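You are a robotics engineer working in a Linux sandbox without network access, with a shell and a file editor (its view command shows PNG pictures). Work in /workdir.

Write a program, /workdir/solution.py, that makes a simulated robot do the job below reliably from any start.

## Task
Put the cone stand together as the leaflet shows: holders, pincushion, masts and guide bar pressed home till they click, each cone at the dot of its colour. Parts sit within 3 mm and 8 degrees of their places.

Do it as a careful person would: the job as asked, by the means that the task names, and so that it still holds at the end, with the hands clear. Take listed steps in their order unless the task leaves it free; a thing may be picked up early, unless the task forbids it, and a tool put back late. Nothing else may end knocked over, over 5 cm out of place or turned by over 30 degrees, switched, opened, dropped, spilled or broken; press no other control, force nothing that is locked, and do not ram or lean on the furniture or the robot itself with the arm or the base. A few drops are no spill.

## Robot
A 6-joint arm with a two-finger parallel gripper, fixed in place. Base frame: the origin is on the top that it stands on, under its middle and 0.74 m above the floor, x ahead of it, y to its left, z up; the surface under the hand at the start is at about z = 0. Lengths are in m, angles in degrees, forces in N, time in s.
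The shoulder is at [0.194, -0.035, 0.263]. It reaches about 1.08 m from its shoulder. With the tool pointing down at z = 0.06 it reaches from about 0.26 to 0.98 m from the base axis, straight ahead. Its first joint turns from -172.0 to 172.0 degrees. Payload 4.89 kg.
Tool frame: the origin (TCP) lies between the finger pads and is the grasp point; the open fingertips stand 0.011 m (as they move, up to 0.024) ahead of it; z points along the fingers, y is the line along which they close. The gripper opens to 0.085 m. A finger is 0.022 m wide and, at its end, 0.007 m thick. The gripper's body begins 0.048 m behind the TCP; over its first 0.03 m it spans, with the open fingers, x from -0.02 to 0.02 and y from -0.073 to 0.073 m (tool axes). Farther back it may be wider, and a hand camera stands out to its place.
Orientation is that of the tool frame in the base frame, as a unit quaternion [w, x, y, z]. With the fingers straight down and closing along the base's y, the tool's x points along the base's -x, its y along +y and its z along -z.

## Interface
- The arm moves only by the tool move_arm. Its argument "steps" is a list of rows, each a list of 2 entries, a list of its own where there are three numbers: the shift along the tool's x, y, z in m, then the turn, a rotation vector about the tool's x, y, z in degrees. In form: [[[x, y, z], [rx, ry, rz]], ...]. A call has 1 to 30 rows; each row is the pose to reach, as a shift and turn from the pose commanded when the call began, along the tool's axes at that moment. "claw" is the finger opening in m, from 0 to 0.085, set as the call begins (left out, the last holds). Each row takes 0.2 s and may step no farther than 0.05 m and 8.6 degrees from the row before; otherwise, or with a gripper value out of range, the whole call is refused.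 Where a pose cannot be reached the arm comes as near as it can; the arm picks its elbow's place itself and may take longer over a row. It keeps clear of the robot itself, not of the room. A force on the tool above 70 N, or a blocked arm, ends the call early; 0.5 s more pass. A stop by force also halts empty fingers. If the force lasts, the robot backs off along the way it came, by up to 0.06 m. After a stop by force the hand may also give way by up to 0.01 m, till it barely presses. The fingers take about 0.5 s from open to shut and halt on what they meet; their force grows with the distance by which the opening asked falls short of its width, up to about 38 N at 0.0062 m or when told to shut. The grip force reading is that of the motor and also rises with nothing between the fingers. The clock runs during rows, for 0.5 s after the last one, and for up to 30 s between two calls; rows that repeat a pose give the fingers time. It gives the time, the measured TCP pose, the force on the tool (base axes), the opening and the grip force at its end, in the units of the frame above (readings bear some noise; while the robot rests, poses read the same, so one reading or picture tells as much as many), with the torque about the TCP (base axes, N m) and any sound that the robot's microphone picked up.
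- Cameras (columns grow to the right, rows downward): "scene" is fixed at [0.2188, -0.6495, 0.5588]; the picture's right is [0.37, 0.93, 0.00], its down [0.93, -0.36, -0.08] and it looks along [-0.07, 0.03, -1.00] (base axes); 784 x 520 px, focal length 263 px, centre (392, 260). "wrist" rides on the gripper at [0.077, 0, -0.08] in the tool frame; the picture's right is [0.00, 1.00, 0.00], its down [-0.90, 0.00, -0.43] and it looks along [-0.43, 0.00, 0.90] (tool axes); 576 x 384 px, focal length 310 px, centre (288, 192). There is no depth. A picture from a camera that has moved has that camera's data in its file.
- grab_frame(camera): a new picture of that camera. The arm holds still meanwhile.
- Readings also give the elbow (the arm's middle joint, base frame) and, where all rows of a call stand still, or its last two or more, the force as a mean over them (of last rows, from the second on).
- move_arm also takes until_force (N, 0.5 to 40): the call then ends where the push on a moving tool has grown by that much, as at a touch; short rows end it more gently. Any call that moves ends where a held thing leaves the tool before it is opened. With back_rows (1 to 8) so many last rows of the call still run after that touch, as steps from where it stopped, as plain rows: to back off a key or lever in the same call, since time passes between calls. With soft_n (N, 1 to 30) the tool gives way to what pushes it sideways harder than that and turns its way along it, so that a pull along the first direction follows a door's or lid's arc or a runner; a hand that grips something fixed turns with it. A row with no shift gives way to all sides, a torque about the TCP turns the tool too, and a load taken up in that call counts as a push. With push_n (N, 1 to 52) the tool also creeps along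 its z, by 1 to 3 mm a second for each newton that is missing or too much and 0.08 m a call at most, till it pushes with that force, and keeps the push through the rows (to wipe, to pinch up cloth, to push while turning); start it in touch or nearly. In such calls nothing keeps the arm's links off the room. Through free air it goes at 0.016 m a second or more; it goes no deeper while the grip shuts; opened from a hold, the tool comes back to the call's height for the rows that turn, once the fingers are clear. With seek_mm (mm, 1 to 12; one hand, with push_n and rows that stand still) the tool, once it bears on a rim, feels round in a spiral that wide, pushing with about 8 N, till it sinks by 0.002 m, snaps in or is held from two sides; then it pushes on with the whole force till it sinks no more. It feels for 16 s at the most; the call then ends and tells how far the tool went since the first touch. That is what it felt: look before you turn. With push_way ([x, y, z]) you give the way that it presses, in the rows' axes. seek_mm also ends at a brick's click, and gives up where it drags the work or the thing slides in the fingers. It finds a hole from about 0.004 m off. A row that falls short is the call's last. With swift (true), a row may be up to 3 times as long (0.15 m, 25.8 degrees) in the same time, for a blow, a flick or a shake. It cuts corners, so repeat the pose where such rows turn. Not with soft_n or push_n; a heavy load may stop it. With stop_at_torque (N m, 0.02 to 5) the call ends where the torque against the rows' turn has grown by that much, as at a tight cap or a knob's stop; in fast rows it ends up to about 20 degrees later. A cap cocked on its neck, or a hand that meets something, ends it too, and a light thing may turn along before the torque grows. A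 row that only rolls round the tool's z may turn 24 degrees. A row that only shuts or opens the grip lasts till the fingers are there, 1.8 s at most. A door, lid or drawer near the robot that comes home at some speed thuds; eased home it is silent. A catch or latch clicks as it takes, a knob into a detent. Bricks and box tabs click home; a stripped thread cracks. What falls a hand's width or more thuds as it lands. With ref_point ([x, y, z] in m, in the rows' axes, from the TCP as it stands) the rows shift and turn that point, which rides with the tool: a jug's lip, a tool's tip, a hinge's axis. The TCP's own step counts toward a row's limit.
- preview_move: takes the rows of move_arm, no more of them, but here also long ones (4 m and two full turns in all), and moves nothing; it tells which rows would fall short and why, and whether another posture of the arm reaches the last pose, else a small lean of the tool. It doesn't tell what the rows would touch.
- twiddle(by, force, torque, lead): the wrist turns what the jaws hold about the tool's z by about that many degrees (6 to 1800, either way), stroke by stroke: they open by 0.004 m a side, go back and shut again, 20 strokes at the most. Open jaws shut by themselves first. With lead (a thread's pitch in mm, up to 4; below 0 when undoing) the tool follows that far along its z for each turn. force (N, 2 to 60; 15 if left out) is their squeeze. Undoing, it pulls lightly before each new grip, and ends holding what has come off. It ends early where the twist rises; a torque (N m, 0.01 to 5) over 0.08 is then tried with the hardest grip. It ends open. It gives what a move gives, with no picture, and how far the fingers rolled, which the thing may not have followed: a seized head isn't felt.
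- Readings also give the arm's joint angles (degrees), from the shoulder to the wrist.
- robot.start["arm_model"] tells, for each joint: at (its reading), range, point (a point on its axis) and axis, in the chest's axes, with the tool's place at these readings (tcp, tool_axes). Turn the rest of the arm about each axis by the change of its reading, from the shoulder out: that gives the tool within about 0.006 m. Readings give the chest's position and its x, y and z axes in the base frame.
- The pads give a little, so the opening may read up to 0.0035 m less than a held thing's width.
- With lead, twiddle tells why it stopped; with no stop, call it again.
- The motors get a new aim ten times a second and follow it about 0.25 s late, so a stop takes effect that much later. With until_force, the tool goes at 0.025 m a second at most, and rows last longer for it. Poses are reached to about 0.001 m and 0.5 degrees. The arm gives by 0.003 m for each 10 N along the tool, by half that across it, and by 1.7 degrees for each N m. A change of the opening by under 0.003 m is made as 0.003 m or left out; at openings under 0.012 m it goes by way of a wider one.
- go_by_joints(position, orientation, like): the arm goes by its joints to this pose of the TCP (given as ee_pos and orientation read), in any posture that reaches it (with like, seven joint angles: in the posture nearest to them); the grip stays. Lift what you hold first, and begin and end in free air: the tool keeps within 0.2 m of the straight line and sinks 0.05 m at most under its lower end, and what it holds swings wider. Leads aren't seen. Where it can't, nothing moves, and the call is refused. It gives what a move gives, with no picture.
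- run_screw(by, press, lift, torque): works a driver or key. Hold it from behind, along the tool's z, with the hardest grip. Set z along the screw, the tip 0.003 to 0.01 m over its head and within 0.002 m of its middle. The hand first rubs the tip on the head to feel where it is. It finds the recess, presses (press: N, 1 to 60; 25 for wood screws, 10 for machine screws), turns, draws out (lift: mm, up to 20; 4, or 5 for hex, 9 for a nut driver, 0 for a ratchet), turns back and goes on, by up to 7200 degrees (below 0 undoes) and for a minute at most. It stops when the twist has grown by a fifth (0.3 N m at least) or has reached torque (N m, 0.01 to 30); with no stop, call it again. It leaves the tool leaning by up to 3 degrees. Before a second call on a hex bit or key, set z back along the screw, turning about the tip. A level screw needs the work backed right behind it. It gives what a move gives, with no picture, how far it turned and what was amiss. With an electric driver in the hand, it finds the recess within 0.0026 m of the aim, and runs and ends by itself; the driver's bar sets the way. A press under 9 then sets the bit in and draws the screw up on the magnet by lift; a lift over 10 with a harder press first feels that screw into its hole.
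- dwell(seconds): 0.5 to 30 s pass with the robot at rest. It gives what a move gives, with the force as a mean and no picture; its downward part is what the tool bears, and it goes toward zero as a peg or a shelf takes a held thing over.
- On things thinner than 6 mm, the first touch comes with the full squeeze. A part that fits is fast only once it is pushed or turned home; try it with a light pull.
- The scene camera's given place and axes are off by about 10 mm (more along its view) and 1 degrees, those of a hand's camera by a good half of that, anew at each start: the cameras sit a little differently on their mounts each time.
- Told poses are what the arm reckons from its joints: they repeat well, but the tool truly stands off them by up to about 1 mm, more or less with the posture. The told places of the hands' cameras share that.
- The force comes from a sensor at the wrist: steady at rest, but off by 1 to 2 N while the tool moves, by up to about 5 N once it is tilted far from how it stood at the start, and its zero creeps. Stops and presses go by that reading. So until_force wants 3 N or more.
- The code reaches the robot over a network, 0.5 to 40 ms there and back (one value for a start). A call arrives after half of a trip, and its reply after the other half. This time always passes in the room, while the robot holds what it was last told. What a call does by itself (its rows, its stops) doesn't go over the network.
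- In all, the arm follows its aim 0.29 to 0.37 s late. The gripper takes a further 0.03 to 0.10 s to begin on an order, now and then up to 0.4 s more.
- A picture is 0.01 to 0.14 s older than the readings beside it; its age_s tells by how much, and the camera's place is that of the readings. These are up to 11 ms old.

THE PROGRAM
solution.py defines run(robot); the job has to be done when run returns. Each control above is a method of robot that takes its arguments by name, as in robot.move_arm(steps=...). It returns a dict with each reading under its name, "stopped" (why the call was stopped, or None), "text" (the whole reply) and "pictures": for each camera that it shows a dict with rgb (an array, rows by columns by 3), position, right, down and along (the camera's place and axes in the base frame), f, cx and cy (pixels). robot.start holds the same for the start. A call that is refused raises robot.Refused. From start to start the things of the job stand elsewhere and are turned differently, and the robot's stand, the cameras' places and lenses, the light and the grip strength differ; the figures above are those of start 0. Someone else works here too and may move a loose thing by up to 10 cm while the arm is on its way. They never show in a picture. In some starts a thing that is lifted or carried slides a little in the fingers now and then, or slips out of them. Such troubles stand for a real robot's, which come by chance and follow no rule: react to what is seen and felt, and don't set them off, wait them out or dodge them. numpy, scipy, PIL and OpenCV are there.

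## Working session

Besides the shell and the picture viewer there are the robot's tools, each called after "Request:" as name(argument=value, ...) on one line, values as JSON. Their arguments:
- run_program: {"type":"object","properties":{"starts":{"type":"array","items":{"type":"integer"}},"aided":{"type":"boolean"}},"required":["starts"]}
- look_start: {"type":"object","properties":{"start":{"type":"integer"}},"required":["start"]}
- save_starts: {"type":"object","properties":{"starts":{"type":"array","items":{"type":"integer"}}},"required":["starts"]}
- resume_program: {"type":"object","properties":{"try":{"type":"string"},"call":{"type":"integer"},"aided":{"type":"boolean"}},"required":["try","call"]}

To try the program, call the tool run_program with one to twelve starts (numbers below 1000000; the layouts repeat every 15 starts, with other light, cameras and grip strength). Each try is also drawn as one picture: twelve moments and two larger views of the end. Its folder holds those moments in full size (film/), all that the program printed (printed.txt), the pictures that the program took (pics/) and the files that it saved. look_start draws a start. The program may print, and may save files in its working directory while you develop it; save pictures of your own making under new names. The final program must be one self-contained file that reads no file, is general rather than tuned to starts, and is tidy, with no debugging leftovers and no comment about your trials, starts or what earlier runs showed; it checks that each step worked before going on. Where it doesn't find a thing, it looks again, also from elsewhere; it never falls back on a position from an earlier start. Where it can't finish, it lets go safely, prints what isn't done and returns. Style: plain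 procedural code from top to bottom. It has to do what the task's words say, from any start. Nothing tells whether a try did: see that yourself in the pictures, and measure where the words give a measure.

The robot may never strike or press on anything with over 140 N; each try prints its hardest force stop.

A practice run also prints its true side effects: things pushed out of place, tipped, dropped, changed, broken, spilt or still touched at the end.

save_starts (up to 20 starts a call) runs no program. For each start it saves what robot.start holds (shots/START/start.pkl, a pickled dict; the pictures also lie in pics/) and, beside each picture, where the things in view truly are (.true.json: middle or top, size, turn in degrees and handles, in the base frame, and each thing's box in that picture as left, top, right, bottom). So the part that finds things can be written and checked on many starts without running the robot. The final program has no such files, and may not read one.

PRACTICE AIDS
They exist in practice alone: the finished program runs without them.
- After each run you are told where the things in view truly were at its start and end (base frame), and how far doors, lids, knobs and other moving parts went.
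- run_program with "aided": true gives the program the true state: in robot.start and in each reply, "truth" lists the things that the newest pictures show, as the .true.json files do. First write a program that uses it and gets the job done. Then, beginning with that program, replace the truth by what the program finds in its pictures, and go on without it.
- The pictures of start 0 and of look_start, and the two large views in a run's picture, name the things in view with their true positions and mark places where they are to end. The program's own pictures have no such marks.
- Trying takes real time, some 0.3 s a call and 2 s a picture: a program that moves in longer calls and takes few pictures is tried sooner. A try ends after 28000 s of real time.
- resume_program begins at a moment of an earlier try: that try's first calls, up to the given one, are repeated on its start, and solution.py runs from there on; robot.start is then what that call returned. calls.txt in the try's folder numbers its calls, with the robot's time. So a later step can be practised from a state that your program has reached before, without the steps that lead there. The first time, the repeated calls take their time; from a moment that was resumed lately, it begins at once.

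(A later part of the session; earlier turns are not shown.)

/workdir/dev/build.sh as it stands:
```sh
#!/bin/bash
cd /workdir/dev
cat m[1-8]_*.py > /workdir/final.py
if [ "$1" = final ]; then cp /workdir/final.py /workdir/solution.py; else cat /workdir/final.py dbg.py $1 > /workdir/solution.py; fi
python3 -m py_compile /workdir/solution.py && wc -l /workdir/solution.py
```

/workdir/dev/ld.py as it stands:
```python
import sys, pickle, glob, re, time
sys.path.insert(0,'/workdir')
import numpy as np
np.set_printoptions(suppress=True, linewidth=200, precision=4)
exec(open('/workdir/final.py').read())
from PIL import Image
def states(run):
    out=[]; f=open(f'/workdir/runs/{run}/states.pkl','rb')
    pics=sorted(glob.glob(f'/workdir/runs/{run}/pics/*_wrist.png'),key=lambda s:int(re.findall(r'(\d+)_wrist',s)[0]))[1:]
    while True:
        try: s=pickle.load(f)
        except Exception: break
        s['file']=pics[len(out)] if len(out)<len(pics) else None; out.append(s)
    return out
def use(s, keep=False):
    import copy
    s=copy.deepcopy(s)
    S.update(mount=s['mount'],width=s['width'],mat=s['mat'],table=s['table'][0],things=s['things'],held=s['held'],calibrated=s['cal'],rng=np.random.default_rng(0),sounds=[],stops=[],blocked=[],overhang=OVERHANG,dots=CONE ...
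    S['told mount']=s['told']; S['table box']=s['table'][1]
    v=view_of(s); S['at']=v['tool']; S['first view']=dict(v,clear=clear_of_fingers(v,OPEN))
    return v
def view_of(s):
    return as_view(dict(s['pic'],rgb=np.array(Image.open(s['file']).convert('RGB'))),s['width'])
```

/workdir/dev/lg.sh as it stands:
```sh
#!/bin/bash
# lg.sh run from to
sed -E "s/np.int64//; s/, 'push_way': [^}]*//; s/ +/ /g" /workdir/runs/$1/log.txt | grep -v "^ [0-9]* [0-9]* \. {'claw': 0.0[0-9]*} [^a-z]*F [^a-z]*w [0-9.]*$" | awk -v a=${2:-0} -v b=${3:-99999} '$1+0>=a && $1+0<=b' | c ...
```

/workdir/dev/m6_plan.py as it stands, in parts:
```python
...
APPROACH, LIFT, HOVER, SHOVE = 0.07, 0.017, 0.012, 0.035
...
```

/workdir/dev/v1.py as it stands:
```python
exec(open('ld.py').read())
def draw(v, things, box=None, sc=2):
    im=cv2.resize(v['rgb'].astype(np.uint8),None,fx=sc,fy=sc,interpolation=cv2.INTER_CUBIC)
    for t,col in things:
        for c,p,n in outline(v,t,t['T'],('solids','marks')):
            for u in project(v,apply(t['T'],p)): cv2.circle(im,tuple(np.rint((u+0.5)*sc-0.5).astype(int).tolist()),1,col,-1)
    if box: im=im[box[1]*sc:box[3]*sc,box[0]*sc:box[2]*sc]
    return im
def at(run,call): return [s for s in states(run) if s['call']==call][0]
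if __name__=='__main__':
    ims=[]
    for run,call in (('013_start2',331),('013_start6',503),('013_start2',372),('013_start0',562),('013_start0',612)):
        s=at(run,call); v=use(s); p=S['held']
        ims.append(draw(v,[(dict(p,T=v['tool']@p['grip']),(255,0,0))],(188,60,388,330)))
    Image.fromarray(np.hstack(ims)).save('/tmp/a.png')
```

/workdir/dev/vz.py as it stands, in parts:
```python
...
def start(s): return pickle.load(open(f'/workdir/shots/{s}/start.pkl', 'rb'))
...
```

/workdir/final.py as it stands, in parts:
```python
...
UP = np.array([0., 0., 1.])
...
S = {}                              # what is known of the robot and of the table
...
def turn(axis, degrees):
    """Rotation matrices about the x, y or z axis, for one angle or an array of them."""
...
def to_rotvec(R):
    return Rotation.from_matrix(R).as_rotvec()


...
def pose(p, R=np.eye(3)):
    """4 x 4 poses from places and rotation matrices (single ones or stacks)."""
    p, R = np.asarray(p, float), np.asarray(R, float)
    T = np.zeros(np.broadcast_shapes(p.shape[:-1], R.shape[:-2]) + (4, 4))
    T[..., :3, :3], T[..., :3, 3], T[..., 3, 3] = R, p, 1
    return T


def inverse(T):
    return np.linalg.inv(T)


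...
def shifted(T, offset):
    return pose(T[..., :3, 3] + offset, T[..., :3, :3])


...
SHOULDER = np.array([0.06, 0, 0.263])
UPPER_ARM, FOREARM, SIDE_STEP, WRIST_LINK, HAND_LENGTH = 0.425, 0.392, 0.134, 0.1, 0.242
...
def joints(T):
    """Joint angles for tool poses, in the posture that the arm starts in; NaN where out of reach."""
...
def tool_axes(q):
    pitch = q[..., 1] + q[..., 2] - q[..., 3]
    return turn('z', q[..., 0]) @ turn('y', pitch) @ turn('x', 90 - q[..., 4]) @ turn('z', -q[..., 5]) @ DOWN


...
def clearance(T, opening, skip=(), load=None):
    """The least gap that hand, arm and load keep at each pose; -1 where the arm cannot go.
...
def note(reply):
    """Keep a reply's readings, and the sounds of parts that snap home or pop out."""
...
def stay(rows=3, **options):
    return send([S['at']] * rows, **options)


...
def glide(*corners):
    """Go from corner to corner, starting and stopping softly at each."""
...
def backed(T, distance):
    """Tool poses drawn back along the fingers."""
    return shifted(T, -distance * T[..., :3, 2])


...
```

```bash
cd /workdir/dev; head -24 /workdir/runs/020_start28/log.txt | cut -c1-200; ./lg.sh 020_start28 36 150 180 | grep -v "base_stayed\|until_force\|recover" | head -40
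```

```text
   0     0    survey ()
  37    88    measure_base -> at [ 0.339 -0.439  0.042] tilt 0 err [-0.6  0.6  0. ] tilt 0.0/0 yaw 1.0 marks 0.66 mount [-2.2168 -4.5276  8.6644]
  37    88  learn_table -> ('red', 'yellow', 'green', 'blue')
            leaflet      at [ 0.405 -0.453  0.133] tilt 63
            base         at [ 0.339 -0.439  0.042] tilt 0
            board        at [ 0.259 -0.766  0.005] tilt 0
            board        at [ 0.259 -0.195  0.01 ] tilt 0
            red cone     at [ 0.16  -0.719  0.059] tilt 0
            yellow cone  at [ 0.227 -0.944  0.028] tilt 95
            green cone   at [ 0.142 -0.84   0.052] tilt 0
            blue cone    at [ 0.235 -0.718  0.059] tilt 0
            pincushion   at [ 0.429 -0.222  0.02 ] tilt 0
            lower mast   at [ 0.242 -0.254  0.054] tilt 0
            upper mast   at [ 0.243 -0.136  0.05 ] tilt 0
            holder       at [ 0.325 -0.753  0.024] tilt 98
            holder       at [ 0.285 -0.954  0.023] tilt 99
            holder       at [ 0.36  -0.831  0.032] tilt 0
            holder       at [ 0.361 -0.668  0.02 ] tilt 96
            guide bar    at [ 0.167 -0.194  0.022] tilt 0
  37    88  advance ==== holder (failures 0)
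  42   130    study -> holder at [ 0.358 -0.83   0.029] tilt 0 err [-1.6  0.7 -2.3] tilt 0.0/0
  42   130    take holder tool tilt 0 at [ 0.  0. 12.] open 0.049 gap 23.9 excess 0 q [-79.  70.  38. 108.  90. -56.]
  43   134      . {'claw': 0.049} [ 0.3316 -0.809   0.1346] F [-0.6  0.   0. ] w 0.0493
  46   140      . {'until_force': 6.0} [ 0.3583 -0.8303  0.0418] F [-0.6  0.  -0.1] w 0.0493
 37 88 measure_base -> at [ 0.339 -0.439 0.042] tilt 0 err [-0.6 0.6 0. ] tilt 0.0/0 yaw 1.0 marks 0.66 mount [-2.2168 -4.5276 8.6644]
 37 88 learn_table -> ('red', 'yellow', 'green', 'blue')
 37 88 advance ==== holder (failures 0)
 42 130 study -> holder at [ 0.358 -0.83 0.029] tilt 0 err [-1.6 0.7 -2.3] tilt 0.0/0
 42 130 take holder tool tilt 0 at [ 0. 0. 12.] open 0.049 gap 23.9 excess 0 q [-79. 70. 38. 108. 90. -56.]
 48 142 put_down holder
 51 152 check_grip shift [-0.7 -0.4 -0.6] turn [-1.9 0.5 0. ] support 0.35 at [ 0.079 -0.551 0.063] tilt 2 err [-1.4 0.4 -2.1] tilt 1.7/0
 55 160 put_down -> at [ 0.08 -0.55 0.021] tilt 0
 55 160 advance ==== holder (failures 0)
 60 168 study -> holder at [ 0.08 -0.55 0.02] tilt 0 err [-1.1 1. -2.1] tilt 0.0/0
 60 168 take holder tool tilt 0 at [ 0. 0. 12.] open 0.049 gap 20.9 excess 0 q [-102. 34. 116. 150. 90. 76.]
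 66 180 put_down holder
 68 182 check_grip shift [0. 0. 0.] turn [0. 0. 0.] support 0.12 at [ 0.081 -0.55 0.063] tilt 0 err [-1.2 0.7 -2.3] tilt 0.3/0
 72 190 put_down -> at [ 0.08 -0.55 0.02] tilt 0
 72 190 advance ==== holder (failures 0)
 77 197 study -> holder at [ 0.081 -0.549 0.02 ] tilt 0 err [-0.3 1. -2.3] tilt 0.0/0
 77 197 take holder tool tilt 0 at [ 0. 0. 12.] open 0.049 gap 21.0 excess 0 q [-102. 34. 116. 150. 90. 137.]
 83 210 put_down holder
 85 212 check_grip shift [0. 0. 0.] turn [0. 0. 0.] support 0.10 at [ 0.08 -0.53 0.062] tilt 0 err [ 0.2 1.3 -2. ] tilt 0.3/0
 89 222 put_down -> at [ 0.08 -0.53 0.02] tilt 0
 89 222 advance ==== holder (failures 0)
 94 229 study -> holder at [ 0.08 -0.53 0.02] tilt 0 err [-0.1 1.4 -1.5] tilt 0.0/0
 94 229 in_the_way -> None grip_for_seat 0
 94 229 in_the_way -> None grip_for_seat 0.05
 94 229 in_the_way -> None grip_for_seat 0.15
 94 229 TROUBLE in advance the holder could not be gripped where it was
 94 229 advance ==== holder (failures 0)
 98 268 study -> holder at [ 0.327 -0.754 0.024] tilt 99 err [ 1.7 -0.8 -0.2] tilt 99.5/99
 98 268 take holder tool tilt 1 at [-5. 0. 23.] open 0.049 gap 22.7 excess 0 q [-80. 57. 66. 123. 90. -2.]
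 102 283 TROUBLE in take the holder is not where it was
 102 283 advance ==== holder (failures 0)
 108 297 study -> holder at [ 0.281 -0.959 0.013] tilt 100 err [-0.7 0.5 -2.2] tilt 100.2/99
 108 297 take holder tool tilt 18 at [-2. 0. 22.] open 0.049 gap 5.1 excess 0 q [-85. 80. 25. 123. 90. -56.]
 114 310 put_down holder
 117 323 check_grip shift [-1. -0.3 -0.1] turn [-0. 0.6 -0.2] support 0.30 at [ 0.518 -0.069 0.052] tilt 97 err [ 1. -0.1 -1.5] tilt 97.5/96
 121 331 put_down -> at [ 0.52 -0.071 0.013] tilt 98
 121 331 advance ==== holder (failures 0)
 126 338 study -> holder at [ 0.523 -0.071 0.015] tilt 98 err [ 1.5 -1.6 0.2] tilt 97.9/99
 126 338 take holder tool tilt 28 at [-5. 0. 20.] open 0.049 gap 14.4 excess 0 q [ -33. 33. 115. 123. 77. -154.]
 132 357 put_down holder
```

```bash
cd /workdir/dev; sed -n '/^ 146 /,/^ 151 /p' /workdir/runs/020_start15/log.txt | cut -c1-200; sed -n 158,167p /workdir/runs/020_start15/calls.txt; cat > /tmp/d7.py <<'E'
exec(open('v1.py').read().split("if __name__")[0])
s=at('020_start15',158); v=use(s)
T=S['at']; print(T, joints(T))
T2=shifted(T,[0,0,0]); T2[:3,3]=[0.4778,-0.5158,0.0325]; print(joints(T2), clearance(T2,0.0488,[S['held']]))
for d in (0.02,0.04,0.07): print(backed(T2,d)[:3,3],joints(backed(T2,d)), clearance(backed(T2,d),0.0488), clearance(backed(T2,d),0.085))
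E
python3 /tmp/d7.py; ls /workdir/runs/020_start15/film
```

```text
 146   346      . {'claw': 0.085} [ 0.4527 -0.504   0.1017] F [-0.6  0.1 -1.1] w 0.0851
 150   353    study -> holder at [ 0.45  -0.511  0.014] tilt 101 err [-0.1 -0.4  0.1] tilt 100.6/99
 150   353    take holder tool tilt 21 at [-5.  0. 21.] open 0.049 gap 14.4 excess 0 q [ -71.   45.   91.  122.   75. -133.]
 151   362      . {'claw': 0.049} [ 0.4479 -0.509   0.1168] F [-0.4 -0.2 -0.8] w 0.0491
158 379.9 s grab_frame
159 381.4 s move_arm
160 384.2 s move_arm
161 385.2 s move_arm
162 387.2 s move_arm
163 389.6 s move_arm
164 392.4 s move_arm
165 393.4 s move_arm
166 395.0 s move_arm
167 400.0 s move_arm
[[-0.2028 -0.8655 -0.4579  0.4782]
 [-0.3517  0.5008 -0.7909 -0.5167]
 [ 0.9139  0.0006 -0.406   0.073 ]
 [ 0.      0.      0.      1.    ]] [ -44.0472   58.7495   97.9308  185.2082  152.4748 -121.5473]
[ -44.0148   63.8036   95.8456  188.1224  152.4902 -121.4856] [0.0108]
[ 0.487  -0.5     0.0406] [ -42.3301   62.0732   97.0586  184.6748  153.2555 -118.1936] [0.0189] [0.0189]
[ 0.4961 -0.4842  0.0487] [ -40.6349   60.3208   98.1215  180.8645  153.9449 -114.7097] [0.027] [0.027]
[ 0.5099 -0.4604  0.0609] [ -38.0787   57.6705   99.3979  174.4763  154.8166 -109.1496] [0.0392] [0.0392]
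00_0s.png
01_47s.png
02_86s.png
03_142s.png
04_208s.png
05_294s.png
06_411s.png
07_569s.png
08_780s.png
09_915s.png
10_1072s.png
11_1208s.png
```

```bash
cd /workdir/dev; cat > /tmp/res.py <<'E'

def run(robot):
    S.clear(); S.update(robot=robot, held=None, sounds=[], stops=[]); note(robot.start)
    print(robot.start['text'])
    _m = robot.move_arm
    class R:
        Refused = robot.Refused
        def move_arm(s, **k):
            r = _m(**k); print('ROWS', len(k['steps']), k['steps'][-1], {a: b for a, b in k.items() if a != 'steps'}); print(r['text']); print(joints(S['at'])); return r
    S['robot'] = R()
    print(robot.preview_move(steps=[[[0, 0, -0.07], [0, 0, 0]]])['text'])
    glide(backed(S['at'], APPROACH))
    print(robot.preview_move(steps=[[[0, 0, 0], [0, 0, 0]]])['text'])
    stay(1, claw=0.085)
E
./build.sh /tmp/res.py
```

```text
1765 /workdir/solution.py
```

Request:
resume_program(try="020_start15", call=161, aided=true)

```text
start 15: the program ran to its end; ended at 390 s after 4 calls; force stops 1, the hardest at 262 N; side effects: pressed on project table with the arm or base; picture: runs/021_start15/film.png
truly, at the start (base frame, m): cone stand base middle [0.222, -0.48, 0.042], turned -69.0 degrees; red overlock cone middle [0.161, -0.738, 0.058], turned 78.0 degrees; yellow overlock cone middle [0.202, -0.822, 0.058], turned 157.0 degrees; green overlock cone middle [0.049, -0.848, 0.022], turned 93.0 degrees; blue overlock cone middle [0.235, -0.717, 0.058], turned 180.0 degrees; cone holder middle [0.36, -0.831, 0.031], turned -180.0 degrees; cone holder middle [0.36, -0.699, 0.031], turned 180.0 degrees; cone holder middle [0.3, -0.857, 0.024], turned 61.0 degrees; cone holder middle [0.31, -0.746, 0.024], turned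 80.0 degrees; green lower mast middle [0.247, -0.201, 0.055], turned 163.0 degrees; white upper mast middle [0.283, -0.087, 0.048], turned 163.0 degrees; thread guide bar middle [0.194, -0.122, 0.024], turned 73.0 degrees; pink pincushion middle [0.361, -0.174, 0.03], turned 163.0 degrees; mast board middle [0.28, -0.149, 0.01], turned 73.0 degrees; cone stand leaflet middle [-0.024, -0.456, 0.133], turned 90.0 degrees
truly, at the end (base frame, m): cone stand base middle [0.222, -0.48, 0.042], turned -69.0 degrees; red overlock cone middle [0.161, -0.738, 0.058], turned 78.0 degrees; yellow overlock cone middle [0.202, -0.822, 0.058], turned 157.0 degrees; green overlock cone middle [0.049, -0.848, 0.022], turned 93.0 degrees; blue overlock cone middle [0.235, -0.717, 0.058], turned -180.0 degrees; cone holder middle [0.237, -0.585, 0.044], turned 176.0 degrees; cone holder middle [0.213, -0.52, 0.044], turned 168.0 degrees; cone holder middle [0.474, -0.523, 0.022], turned 72.0 degrees; cone holder middle [0.189, -0.456, 0.045], turned -145.0 degrees; green lower mast middle [0.247, -0.201, 0.055], turned 163.0 degrees; white upper mast middle [0.283, -0.087, 0.048], turned 163.0 degrees; thread guide bar middle [0.194, -0.122, 0.024], turned 73.0 degrees; pink pincushion middle [0.361, -0.174, 0.03], turned 163.0 degrees; cone board middle [0.26, -0.765, 0.005], turned 90.0 degrees; mast board middle [0.28, -0.149, 0.01], turned 73.0 degrees
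time_s: 385.2
ee_pos: [0.4779, -0.5156, 0.0323]
orientation: [-0.46, -0.426, 0.734, -0.262]
wrist_force: [-2.0, 1.1, -0.5]
mean force: [-2.02, 1.05, -0.29]
wrist_torque: [-0.18, -0.07, 0.25]
grip_width: 0.0491
grasp_force: 0.1
joint angles: [-44.3, 62.4, 0.0, 96.7, 185.6, 150.6, -120.2]
elbow: [0.334, -0.2581, 0.46]
joints allow a turn about the tool's z of: [290.0, -50.0]
chest position: [-0.0001, -0.0, 0.263]
chest axes: [[1.0, 0.0, 0.0], [0.0, 1.0, 0.0], [0.0, 0.0, 1.0]]
every row is in reach
ROWS 7 [[0.0, -1.1102230246251565e-16, -0.07000000000000009], [4.584059164061745e-15, 4.2994056063456304e-15, 1.0446028221161108e-15]] {}
time_s: 387.2
ee_pos: [0.5095, -0.462, 0.0633]
orientation: [-0.46, -0.426, 0.734, -0.262]
wrist_force: [-1.4, -0.5, -1.6]
wrist_torque: [-0.22, 0.03, 0.09]
grip_width: 0.0491
grasp_force: 0.0
joint angles: [-38.6, 56.2, 0.0, 99.9, 172.7, 152.7, -109.0]
elbow: [0.341, -0.215, 0.499]
joints allow a turn about the tool's z of: [280.0, -60.0]
chest position: [-0.0001, -0.0, 0.263]
chest axes: [[1.0, 0.0, 0.0], [0.0, 1.0, 0.0], [0.0, 0.0, 1.0]]
[ -44.3326   62.3565   96.687   185.5369  150.5686 -120.2481]
every row is in reach
ROWS 1 [[2.7755575615628914e-17, -1.1102230246251565e-16, -1.3877787807814457e-17], [4.584059164061745e-15, 4.2994056063456304e-15, 1.0446028221161108e-15]] {'claw': 0.085}
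time_s: 389.6
ee_pos: [0.5236, -0.5138, 0.0239]
orientation: [-0.463, -0.301, 0.762, -0.339]
wrist_force: [49.6, -50.2, -25.9]
mean force: [-1.14, -10.1, -9.22]
wrist_torque: [-5.31, -0.21, -4.8]
grip_width: 0.0796
grasp_force: 0.0
joint angles: [-40.4, 67.9, 0.0, 86.9, 176.2, 158.5, -98.3]
elbow: [0.3649, -0.2499, 0.4229]
joints allow a turn about the tool's z of: [120.0, -80.0]
chest position: [-0.0006, 0.0003, 0.263]
chest axes: [[1.0, 0.0, 0.0022], [0.0, 1.0, -0.0014], [-0.0022, 0.0014, 1.0]]
stops so far: 1, the hardest at 262 N
stopped in row 1: the force on the tool passed its limit at 262 N (the readings are from after the stop); the commanded pose is now the measured one
[ -38.5637   56.173    99.904   172.6106  152.6937 -108.9392]
```

```bash
cd /workdir/runs; ls | tail -2; cut -c1-260 021_start15/printed.txt | grep -v "^truth\|chest" | head -70
```

```text
020_start29
021_start15
time_s: 385.2
ee_pos: [0.4779, -0.5156, 0.0323]
orientation: [-0.46, -0.426, 0.734, -0.262]
wrist_force: [-2.0, 1.1, -0.5]
mean force: [-2.02, 1.05, -0.29]
wrist_torque: [-0.18, -0.07, 0.25]
grip_width: 0.0491
grasp_force: 0.1
joint angles: [-44.3, 62.4, 0.0, 96.7, 185.6, 150.6, -120.2]
elbow: [0.334, -0.2581, 0.46]
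joints allow a turn about the tool's z of: [290.0, -50.0]
every row is in reach
ROWS 7 [[0.0, -1.1102230246251565e-16, -0.07000000000000009], [4.584059164061745e-15, 4.2994056063456304e-15, 1.0446028221161108e-15]] {}
time_s: 387.2
ee_pos: [0.5095, -0.462, 0.0633]
orientation: [-0.46, -0.426, 0.734, -0.262]
wrist_force: [-1.4, -0.5, -1.6]
wrist_torque: [-0.22, 0.03, 0.09]
grip_width: 0.0491
grasp_force: 0.0
joint angles: [-38.6, 56.2, 0.0, 99.9, 172.7, 152.7, -109.0]
elbow: [0.341, -0.215, 0.499]
joints allow a turn about the tool's z of: [280.0, -60.0]
[ -44.3326   62.3565   96.687   185.5369  150.5686 -120.2481]
every row is in reach
ROWS 1 [[2.7755575615628914e-17, -1.1102230246251565e-16, -1.3877787807814457e-17], [4.584059164061745e-15, 4.2994056063456304e-15, 1.0446028221161108e-15]] {'claw': 0.085}
time_s: 389.6
ee_pos: [0.5236, -0.5138, 0.0239]
orientation: [-0.463, -0.301, 0.762, -0.339]
wrist_force: [49.6, -50.2, -25.9]
mean force: [-1.14, -10.1, -9.22]
wrist_torque: [-5.31, -0.21, -4.8]
grip_width: 0.0796
grasp_force: 0.0
joint angles: [-40.4, 67.9, 0.0, 86.9, 176.2, 158.5, -98.3]
elbow: [0.3649, -0.2499, 0.4229]
joints allow a turn about the tool's z of: [120.0, -80.0]
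stops so far: 1, the hardest at 262 N
stopped in row 1: the force on the tool passed its limit at 262 N (the readings are from after the stop); the commanded pose is now the measured one
[ -38.5637   56.173    99.904   172.6106  152.6937 -108.9392]
```

```bash
cd /workdir/dev; cat > /tmp/res.py <<'E'

def run(robot):
    S.clear(); S.update(robot=robot, held=None, sounds=[], stops=[]); note(robot.start)
    f = open('log.txt', 'w', buffering=1); t = [robot.start['time_s']]
    def q(r): return re.findall(r'joint angles: (.*)', r['text'])[0]
    def go(tag, rows, **k):
        r = note(robot.move_arm(steps=[[list(x), [0, 0, 0]] for x in rows], **k))
        print(tag, k, '%.1f s' % (r['time_s'] - t[0]), r['ee_pos'], q(r), (r['stopped'] or '')[:60], file=f); t[0] = r['time_s']
    Z = (0, 0, 0)
    glide(backed(S['at'], APPROACH)); T0 = S['at'].copy()
    for z in (0.35, 0.2, 0.12):
        glide(shifted(T0, UP * (z - T0[2, 3])))
        print('--- z', z, joints(S['at']), file=f)
        go('still', [Z]); go('still3', [Z] * 3); go('claw', [Z], claw=0.06); go('claw', [Z], claw=0.085); go('claw', [Z], claw=0.049)
    glide(T0); print('--- low', file=f)
    go('still3', [Z] * 3); go('claw moving', [(0, 0, -0.001)], claw=0.06); go('claw3', [Z] * 3, claw=0.085); go('still', [Z]); go('claw', [Z], claw=0.06)
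E
./build.sh /tmp/res.py
```

```text
1767 /workdir/solution.py
```

Request:
resume_program(try="020_start15", call=161, aided=true)

```text
start 15: the program crashed; ended at 392 s after 3 calls; force stops 0; side effects: none; picture: runs/022_start15/film.png
truly, at the start (base frame, m): cone stand base middle [0.222, -0.48, 0.042], turned -69.0 degrees; red overlock cone middle [0.161, -0.738, 0.058], turned 78.0 degrees; yellow overlock cone middle [0.202, -0.822, 0.058], turned 157.0 degrees; green overlock cone middle [0.049, -0.848, 0.022], turned 93.0 degrees; blue overlock cone middle [0.235, -0.717, 0.058], turned 180.0 degrees; cone holder middle [0.36, -0.831, 0.031], turned -180.0 degrees; cone holder middle [0.36, -0.699, 0.031], turned 180.0 degrees; cone holder middle [0.3, -0.857, 0.024], turned 61.0 degrees; cone holder middle [0.31, -0.746, 0.024], turned 80.0 degrees; green lower mast middle [0.247, -0.201, 0.055], turned 163.0 degrees; white upper mast middle [0.283, -0.087, 0.048], turned 163.0 degrees; thread guide bar middle [0.194, -0.122, 0.024], turned 73.0 degrees; pink pincushion middle [0.361, -0.174, 0.03], turned 163.0 degrees; mast board middle [0.28, -0.149, 0.01], turned 73.0 degrees; cone stand leaflet middle [-0.024, -0.456, 0.133], turned 90.0 degrees
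truly, at the end (base frame, m): cone stand base middle [0.222, -0.48, 0.042], turned -69.0 degrees; red overlock cone middle [0.161, -0.738, 0.058], turned 78.0 degrees; yellow overlock cone middle [0.202, -0.822, 0.058], turned 157.0 degrees; green overlock cone middle [0.049, -0.848, 0.022], turned 93.0 degrees; blue overlock cone middle [0.235, -0.717, 0.058], turned -180.0 degrees; cone holder middle [0.237, -0.585, 0.044], turned 176.0 degrees; cone holder middle [0.213, -0.52, 0.044], turned 168.0 degrees; cone holder middle [0.474, -0.523, 0.022], turned 72.0 degrees; cone holder middle [0.189, -0.456, 0.045], turned -145.0 degrees; green lower mast middle [0.247, -0.201, 0.055], turned 163.0 degrees; white upper mast middle [0.283, -0.087, 0.048], turned 163.0 degrees; thread guide bar middle [0.194, -0.122, 0.024], turned 73.0 degrees; pink pincushion middle [0.361, -0.174, 0.03], turned 163.0 degrees; mast board middle [0.28, -0.149, 0.01], turned 73.0 degrees; cone board middle [0.26, -0.765, 0.005], turned 90.0 degrees
Traceback (most recent call last):
  File "solution.py", line 1763, in run
    glide(shifted(T0, UP * (z - T0[2, 3])))
    ~~~~~^^^^^^^^^^^^^^^^^^^^^^^^^^^^^^^^^^
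  File "solution.py", line 470, in glide
    raise Trouble(f'the arm was stopped: {why}')
<run_path>.Trouble: the arm was stopped: out of reach
```

```bash
cd /workdir/runs; cut -c1-200 022_start15/log.txt; tail -3 022_start15/printed.txt
```

```text
  File "solution.py", line 470, in glide
    raise Trouble(f'the arm was stopped: {why}')
<run_path>.Trouble: the arm was stopped: out of reach
```

```bash
cd /workdir/dev; cat > /tmp/res.py <<'E'

def fk(q):
    q = np.asarray(q, float); plane = turn('z', q[0]); R = tool_axes(q)
    p = SHOULDER + plane @ (turn('y', q[1])[:, 2] * UPPER_ARM + turn('y', q[1] + q[2])[:, 2] * FOREARM + turn('y', q[1] + q[2] - q[3])[:, 0] * WRIST_LINK + [0, SIDE_STEP, 0])
    return pose(p + HAND_LENGTH * R[:, 2], R)
def run(robot):
    S.clear(); S.update(robot=robot, held=None, sounds=[], stops=[]); note(robot.start)
    f = open('log.txt', 'w', buffering=1)
    glide(backed(S['at'], APPROACH)); T0 = S['at'].copy(); q0 = joints(T0)
    print('fk check', np.abs(fk(q0) - T0).max(), file=f)
    def pv(Ts):
        rows = [[T[:3, 3].tolist(), np.degrees(to_rotvec(T[:3, :3])).tolist()] for T in inverse(S['at']) @ np.array(Ts)]
        return robot.preview_move(steps=rows)['text'].replace('\n', ' | ')[:230]
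    for dz in (0.01, 0.03, 0.06, 0.1, 0.2, 0.29):
        T = shifted(T0, UP * dz); print('up', dz, joints(T).round(), pv([T]), file=f)
    for d in (2, 4, 6, 8, 12, 20):
        q = q0 + [0, 0, 0, 0, d, 0]; print('q5', q.round(), pv([fk(q)]), file=f)
    for d in (-60, -30, 30, 60, 90, 130, 180):
        q = q0 + [0, 0, 0, 0, 8, d]; print('q6', q.round(), pv([fk(q0 + [0, 0, 0, 0, 0, d * k / 4]) for k in range(1, 5)] + [fk(q)]), file=f)
E
./build.sh /tmp/res.py
```

```text
1770 /workdir/solution.py
```

Request:
resume_program(try="020_start15", call=161, aided=true)

```text
start 15: the program ran to its end; ended at 387 s after 20 calls; force stops 0; side effects: none; picture: runs/023_start15/film.png
truly, at the start (base frame, m): cone stand base middle [0.222, -0.48, 0.042], turned -69.0 degrees; red overlock cone middle [0.161, -0.738, 0.058], turned 78.0 degrees; yellow overlock cone middle [0.202, -0.822, 0.058], turned 157.0 degrees; green overlock cone middle [0.049, -0.848, 0.022], turned 93.0 degrees; blue overlock cone middle [0.235, -0.717, 0.058], turned 180.0 degrees; cone holder middle [0.36, -0.831, 0.031], turned -180.0 degrees; cone holder middle [0.36, -0.699, 0.031], turned 180.0 degrees; cone holder middle [0.3, -0.857, 0.024], turned 61.0 degrees; cone holder middle [0.31, -0.746, 0.024], turned 80.0 degrees; green lower mast middle [0.247, -0.201, 0.055], turned 163.0 degrees; white upper mast middle [0.283, -0.087, 0.048], turned 163.0 degrees; thread guide bar middle [0.194, -0.122, 0.024], turned 73.0 degrees; pink pincushion middle [0.361, -0.174, 0.03], turned 163.0 degrees; mast board middle [0.28, -0.149, 0.01], turned 73.0 degrees; cone stand leaflet middle [-0.024, -0.456, 0.133], turned 90.0 degrees
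truly, at the end (base frame, m): cone stand base middle [0.222, -0.48, 0.042], turned -69.0 degrees; red overlock cone middle [0.161, -0.738, 0.058], turned 78.0 degrees; yellow overlock cone middle [0.202, -0.822, 0.058], turned 157.0 degrees; green overlock cone middle [0.049, -0.848, 0.022], turned 93.0 degrees; blue overlock cone middle [0.235, -0.717, 0.058], turned -180.0 degrees; cone holder middle [0.237, -0.585, 0.044], turned 176.0 degrees; cone holder middle [0.213, -0.52, 0.044], turned 168.0 degrees; cone holder middle [0.474, -0.523, 0.022], turned 72.0 degrees; cone holder middle [0.189, -0.456, 0.045], turned -145.0 degrees; green lower mast middle [0.247, -0.201, 0.055], turned 163.0 degrees; white upper mast middle [0.283, -0.087, 0.048], turned 163.0 degrees; thread guide bar middle [0.194, -0.122, 0.024], turned 73.0 degrees; pink pincushion middle [0.361, -0.174, 0.03], turned 163.0 degrees; mast board middle [0.28, -0.149, 0.01], turned 73.0 degrees; cone board middle [0.26, -0.765, 0.005], turned 90.0 degrees
```

```bash
cd /workdir/runs; d=$(ls -d 0*_start15 | tail -1); echo $d; cut -c1-330 $d/log.txt; tail -3 $d/printed.txt
```

```text
023_start15
fk check 7.216449660063518e-16
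up 0.01 [ -39.   55.  100.  172.  153. -109.] every row is in reach
up 0.03 [ -39.   52.  101.  170.  153. -109.] every row is in reach
up 0.06 [ -39.   49.  102.  167.  153. -109.] every row is in reach
up 0.1 [ -39.   44.  102.  163.  153. -109.] would fall short: row 1 (row 1: the arm would meet the robot's body; short by 0.019 m and 0.0 degrees; no clear posture reaches the last pose from here; it does with the tool turned by [-3.0, -6.0, 13.0] degrees about the base axe
up 0.2 [ -39.   33.  101.  151.  153. -109.] would fall short: row 1 (row 1: the arm would meet the robot's body; short by 0.12 m and 0.0 degrees; no clear posture reaches the last pose from here; it does with the tool turned by [-3.0, -6.0, 13.0] degrees about the base axes
up 0.29 [ -39.   26.   98.  140.  153. -109.] would fall short: row 1 (row 1: the arm would meet the robot's body; short by 0.21 m and 0.0 degrees; no clear posture reaches the last pose from here; it does with the tool turned by [-3.0, -6.0, 13.0] degrees about the base axes
q5 [ -39.   56.  100.  172.  155. -109.] would fall short: row 1 (row 1: the arm would meet the robot's body; short by 0.006 m and 1.0 degrees; no clear posture reaches the last pose from here; it does with the tool turned by [-3.0, -5.0, 14.0] degrees about the base axe
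q5 [ -39.   56.  100.  172.  157. -109.] would fall short: row 1 (row 1: the arm would meet the robot's body; short by 0.015 m and 4.0 degrees; no clear posture reaches the last pose from here; it does with the tool turned by [-3.0, -5.0, 14.0] degrees about the base axe
q5 [ -39.   56.  100.  172.  159. -109.] would fall short: row 1 (row 1: the arm would meet the robot's body; short by 0.023 m and 5.0 degrees; no clear posture reaches the last pose from here; it does with the tool turned by [-3.0, -5.0, 14.0] degrees about the base axe
q5 [ -39.   56.  100.  172.  161. -109.] would fall short: row 1 (row 1: the arm would meet the robot's body; short by 0.032 m and 8.0 degrees; no clear posture reaches the last pose from here; it does with the tool turned by [-2.0, -4.0, 14.0] degrees about the base axe
q5 [ -39.   56.  100.  172.  165. -109.] would fall short: row 1 (row 1: the arm would meet the robot's body; short by 0.048 m and 12.0 degrees; no clear posture reaches the last pose from here; it does with the tool turned by [-2.0, -3.0, 14.0] degrees about the base ax
q5 [ -39.   56.  100.  172.  173. -109.] would fall short: row 1 (row 1: the arm would meet the robot's body; short by 0.082 m and 19.0 degrees; no clear posture reaches the last pose from here; it does with the tool turned by [-9.0, 5.0, 11.0] degrees about the base axe
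q6 [ -39.   56.  100.  172.  161. -169.] every row is in reach
q6 [ -39.   56.  100.  172.  161. -139.] would fall short: row 5 (row 5: the arm would meet the robot's body; short by 0.014 m and 3.0 degrees; no clear posture reaches the last pose from here; it does with the tool turned by [4.0, -8.0, 12.0] degrees about the base axes
q6 [-39.  56. 100. 172. 161. -79.] would fall short: row 5 (row 5: the arm would meet the robot's body; short by 0.006 m and 1.0 degrees; no clear posture reaches the last pose from here; it does with the tool turned by [-1.0, 6.0, -14.0] degrees about the base axe
q6 [-39.  56. 100. 172. 161. -49.] every row is in reach
q6 [-39.  56. 100. 172. 161. -19.] every row is in reach
q6 [-39.  56. 100. 172. 161.  21.] every row is in reach
q6 [-39.  56. 100. 172. 161.  71.] would fall short: row 4, 5 (row 4: joint 6 at its end (1 is at the shoulder); short by 0.003 m and 111.0 degrees; no clear posture reaches the last pose from here; it does with the tool turned by [2.0, 4.0, -14.0] degrees about th
```

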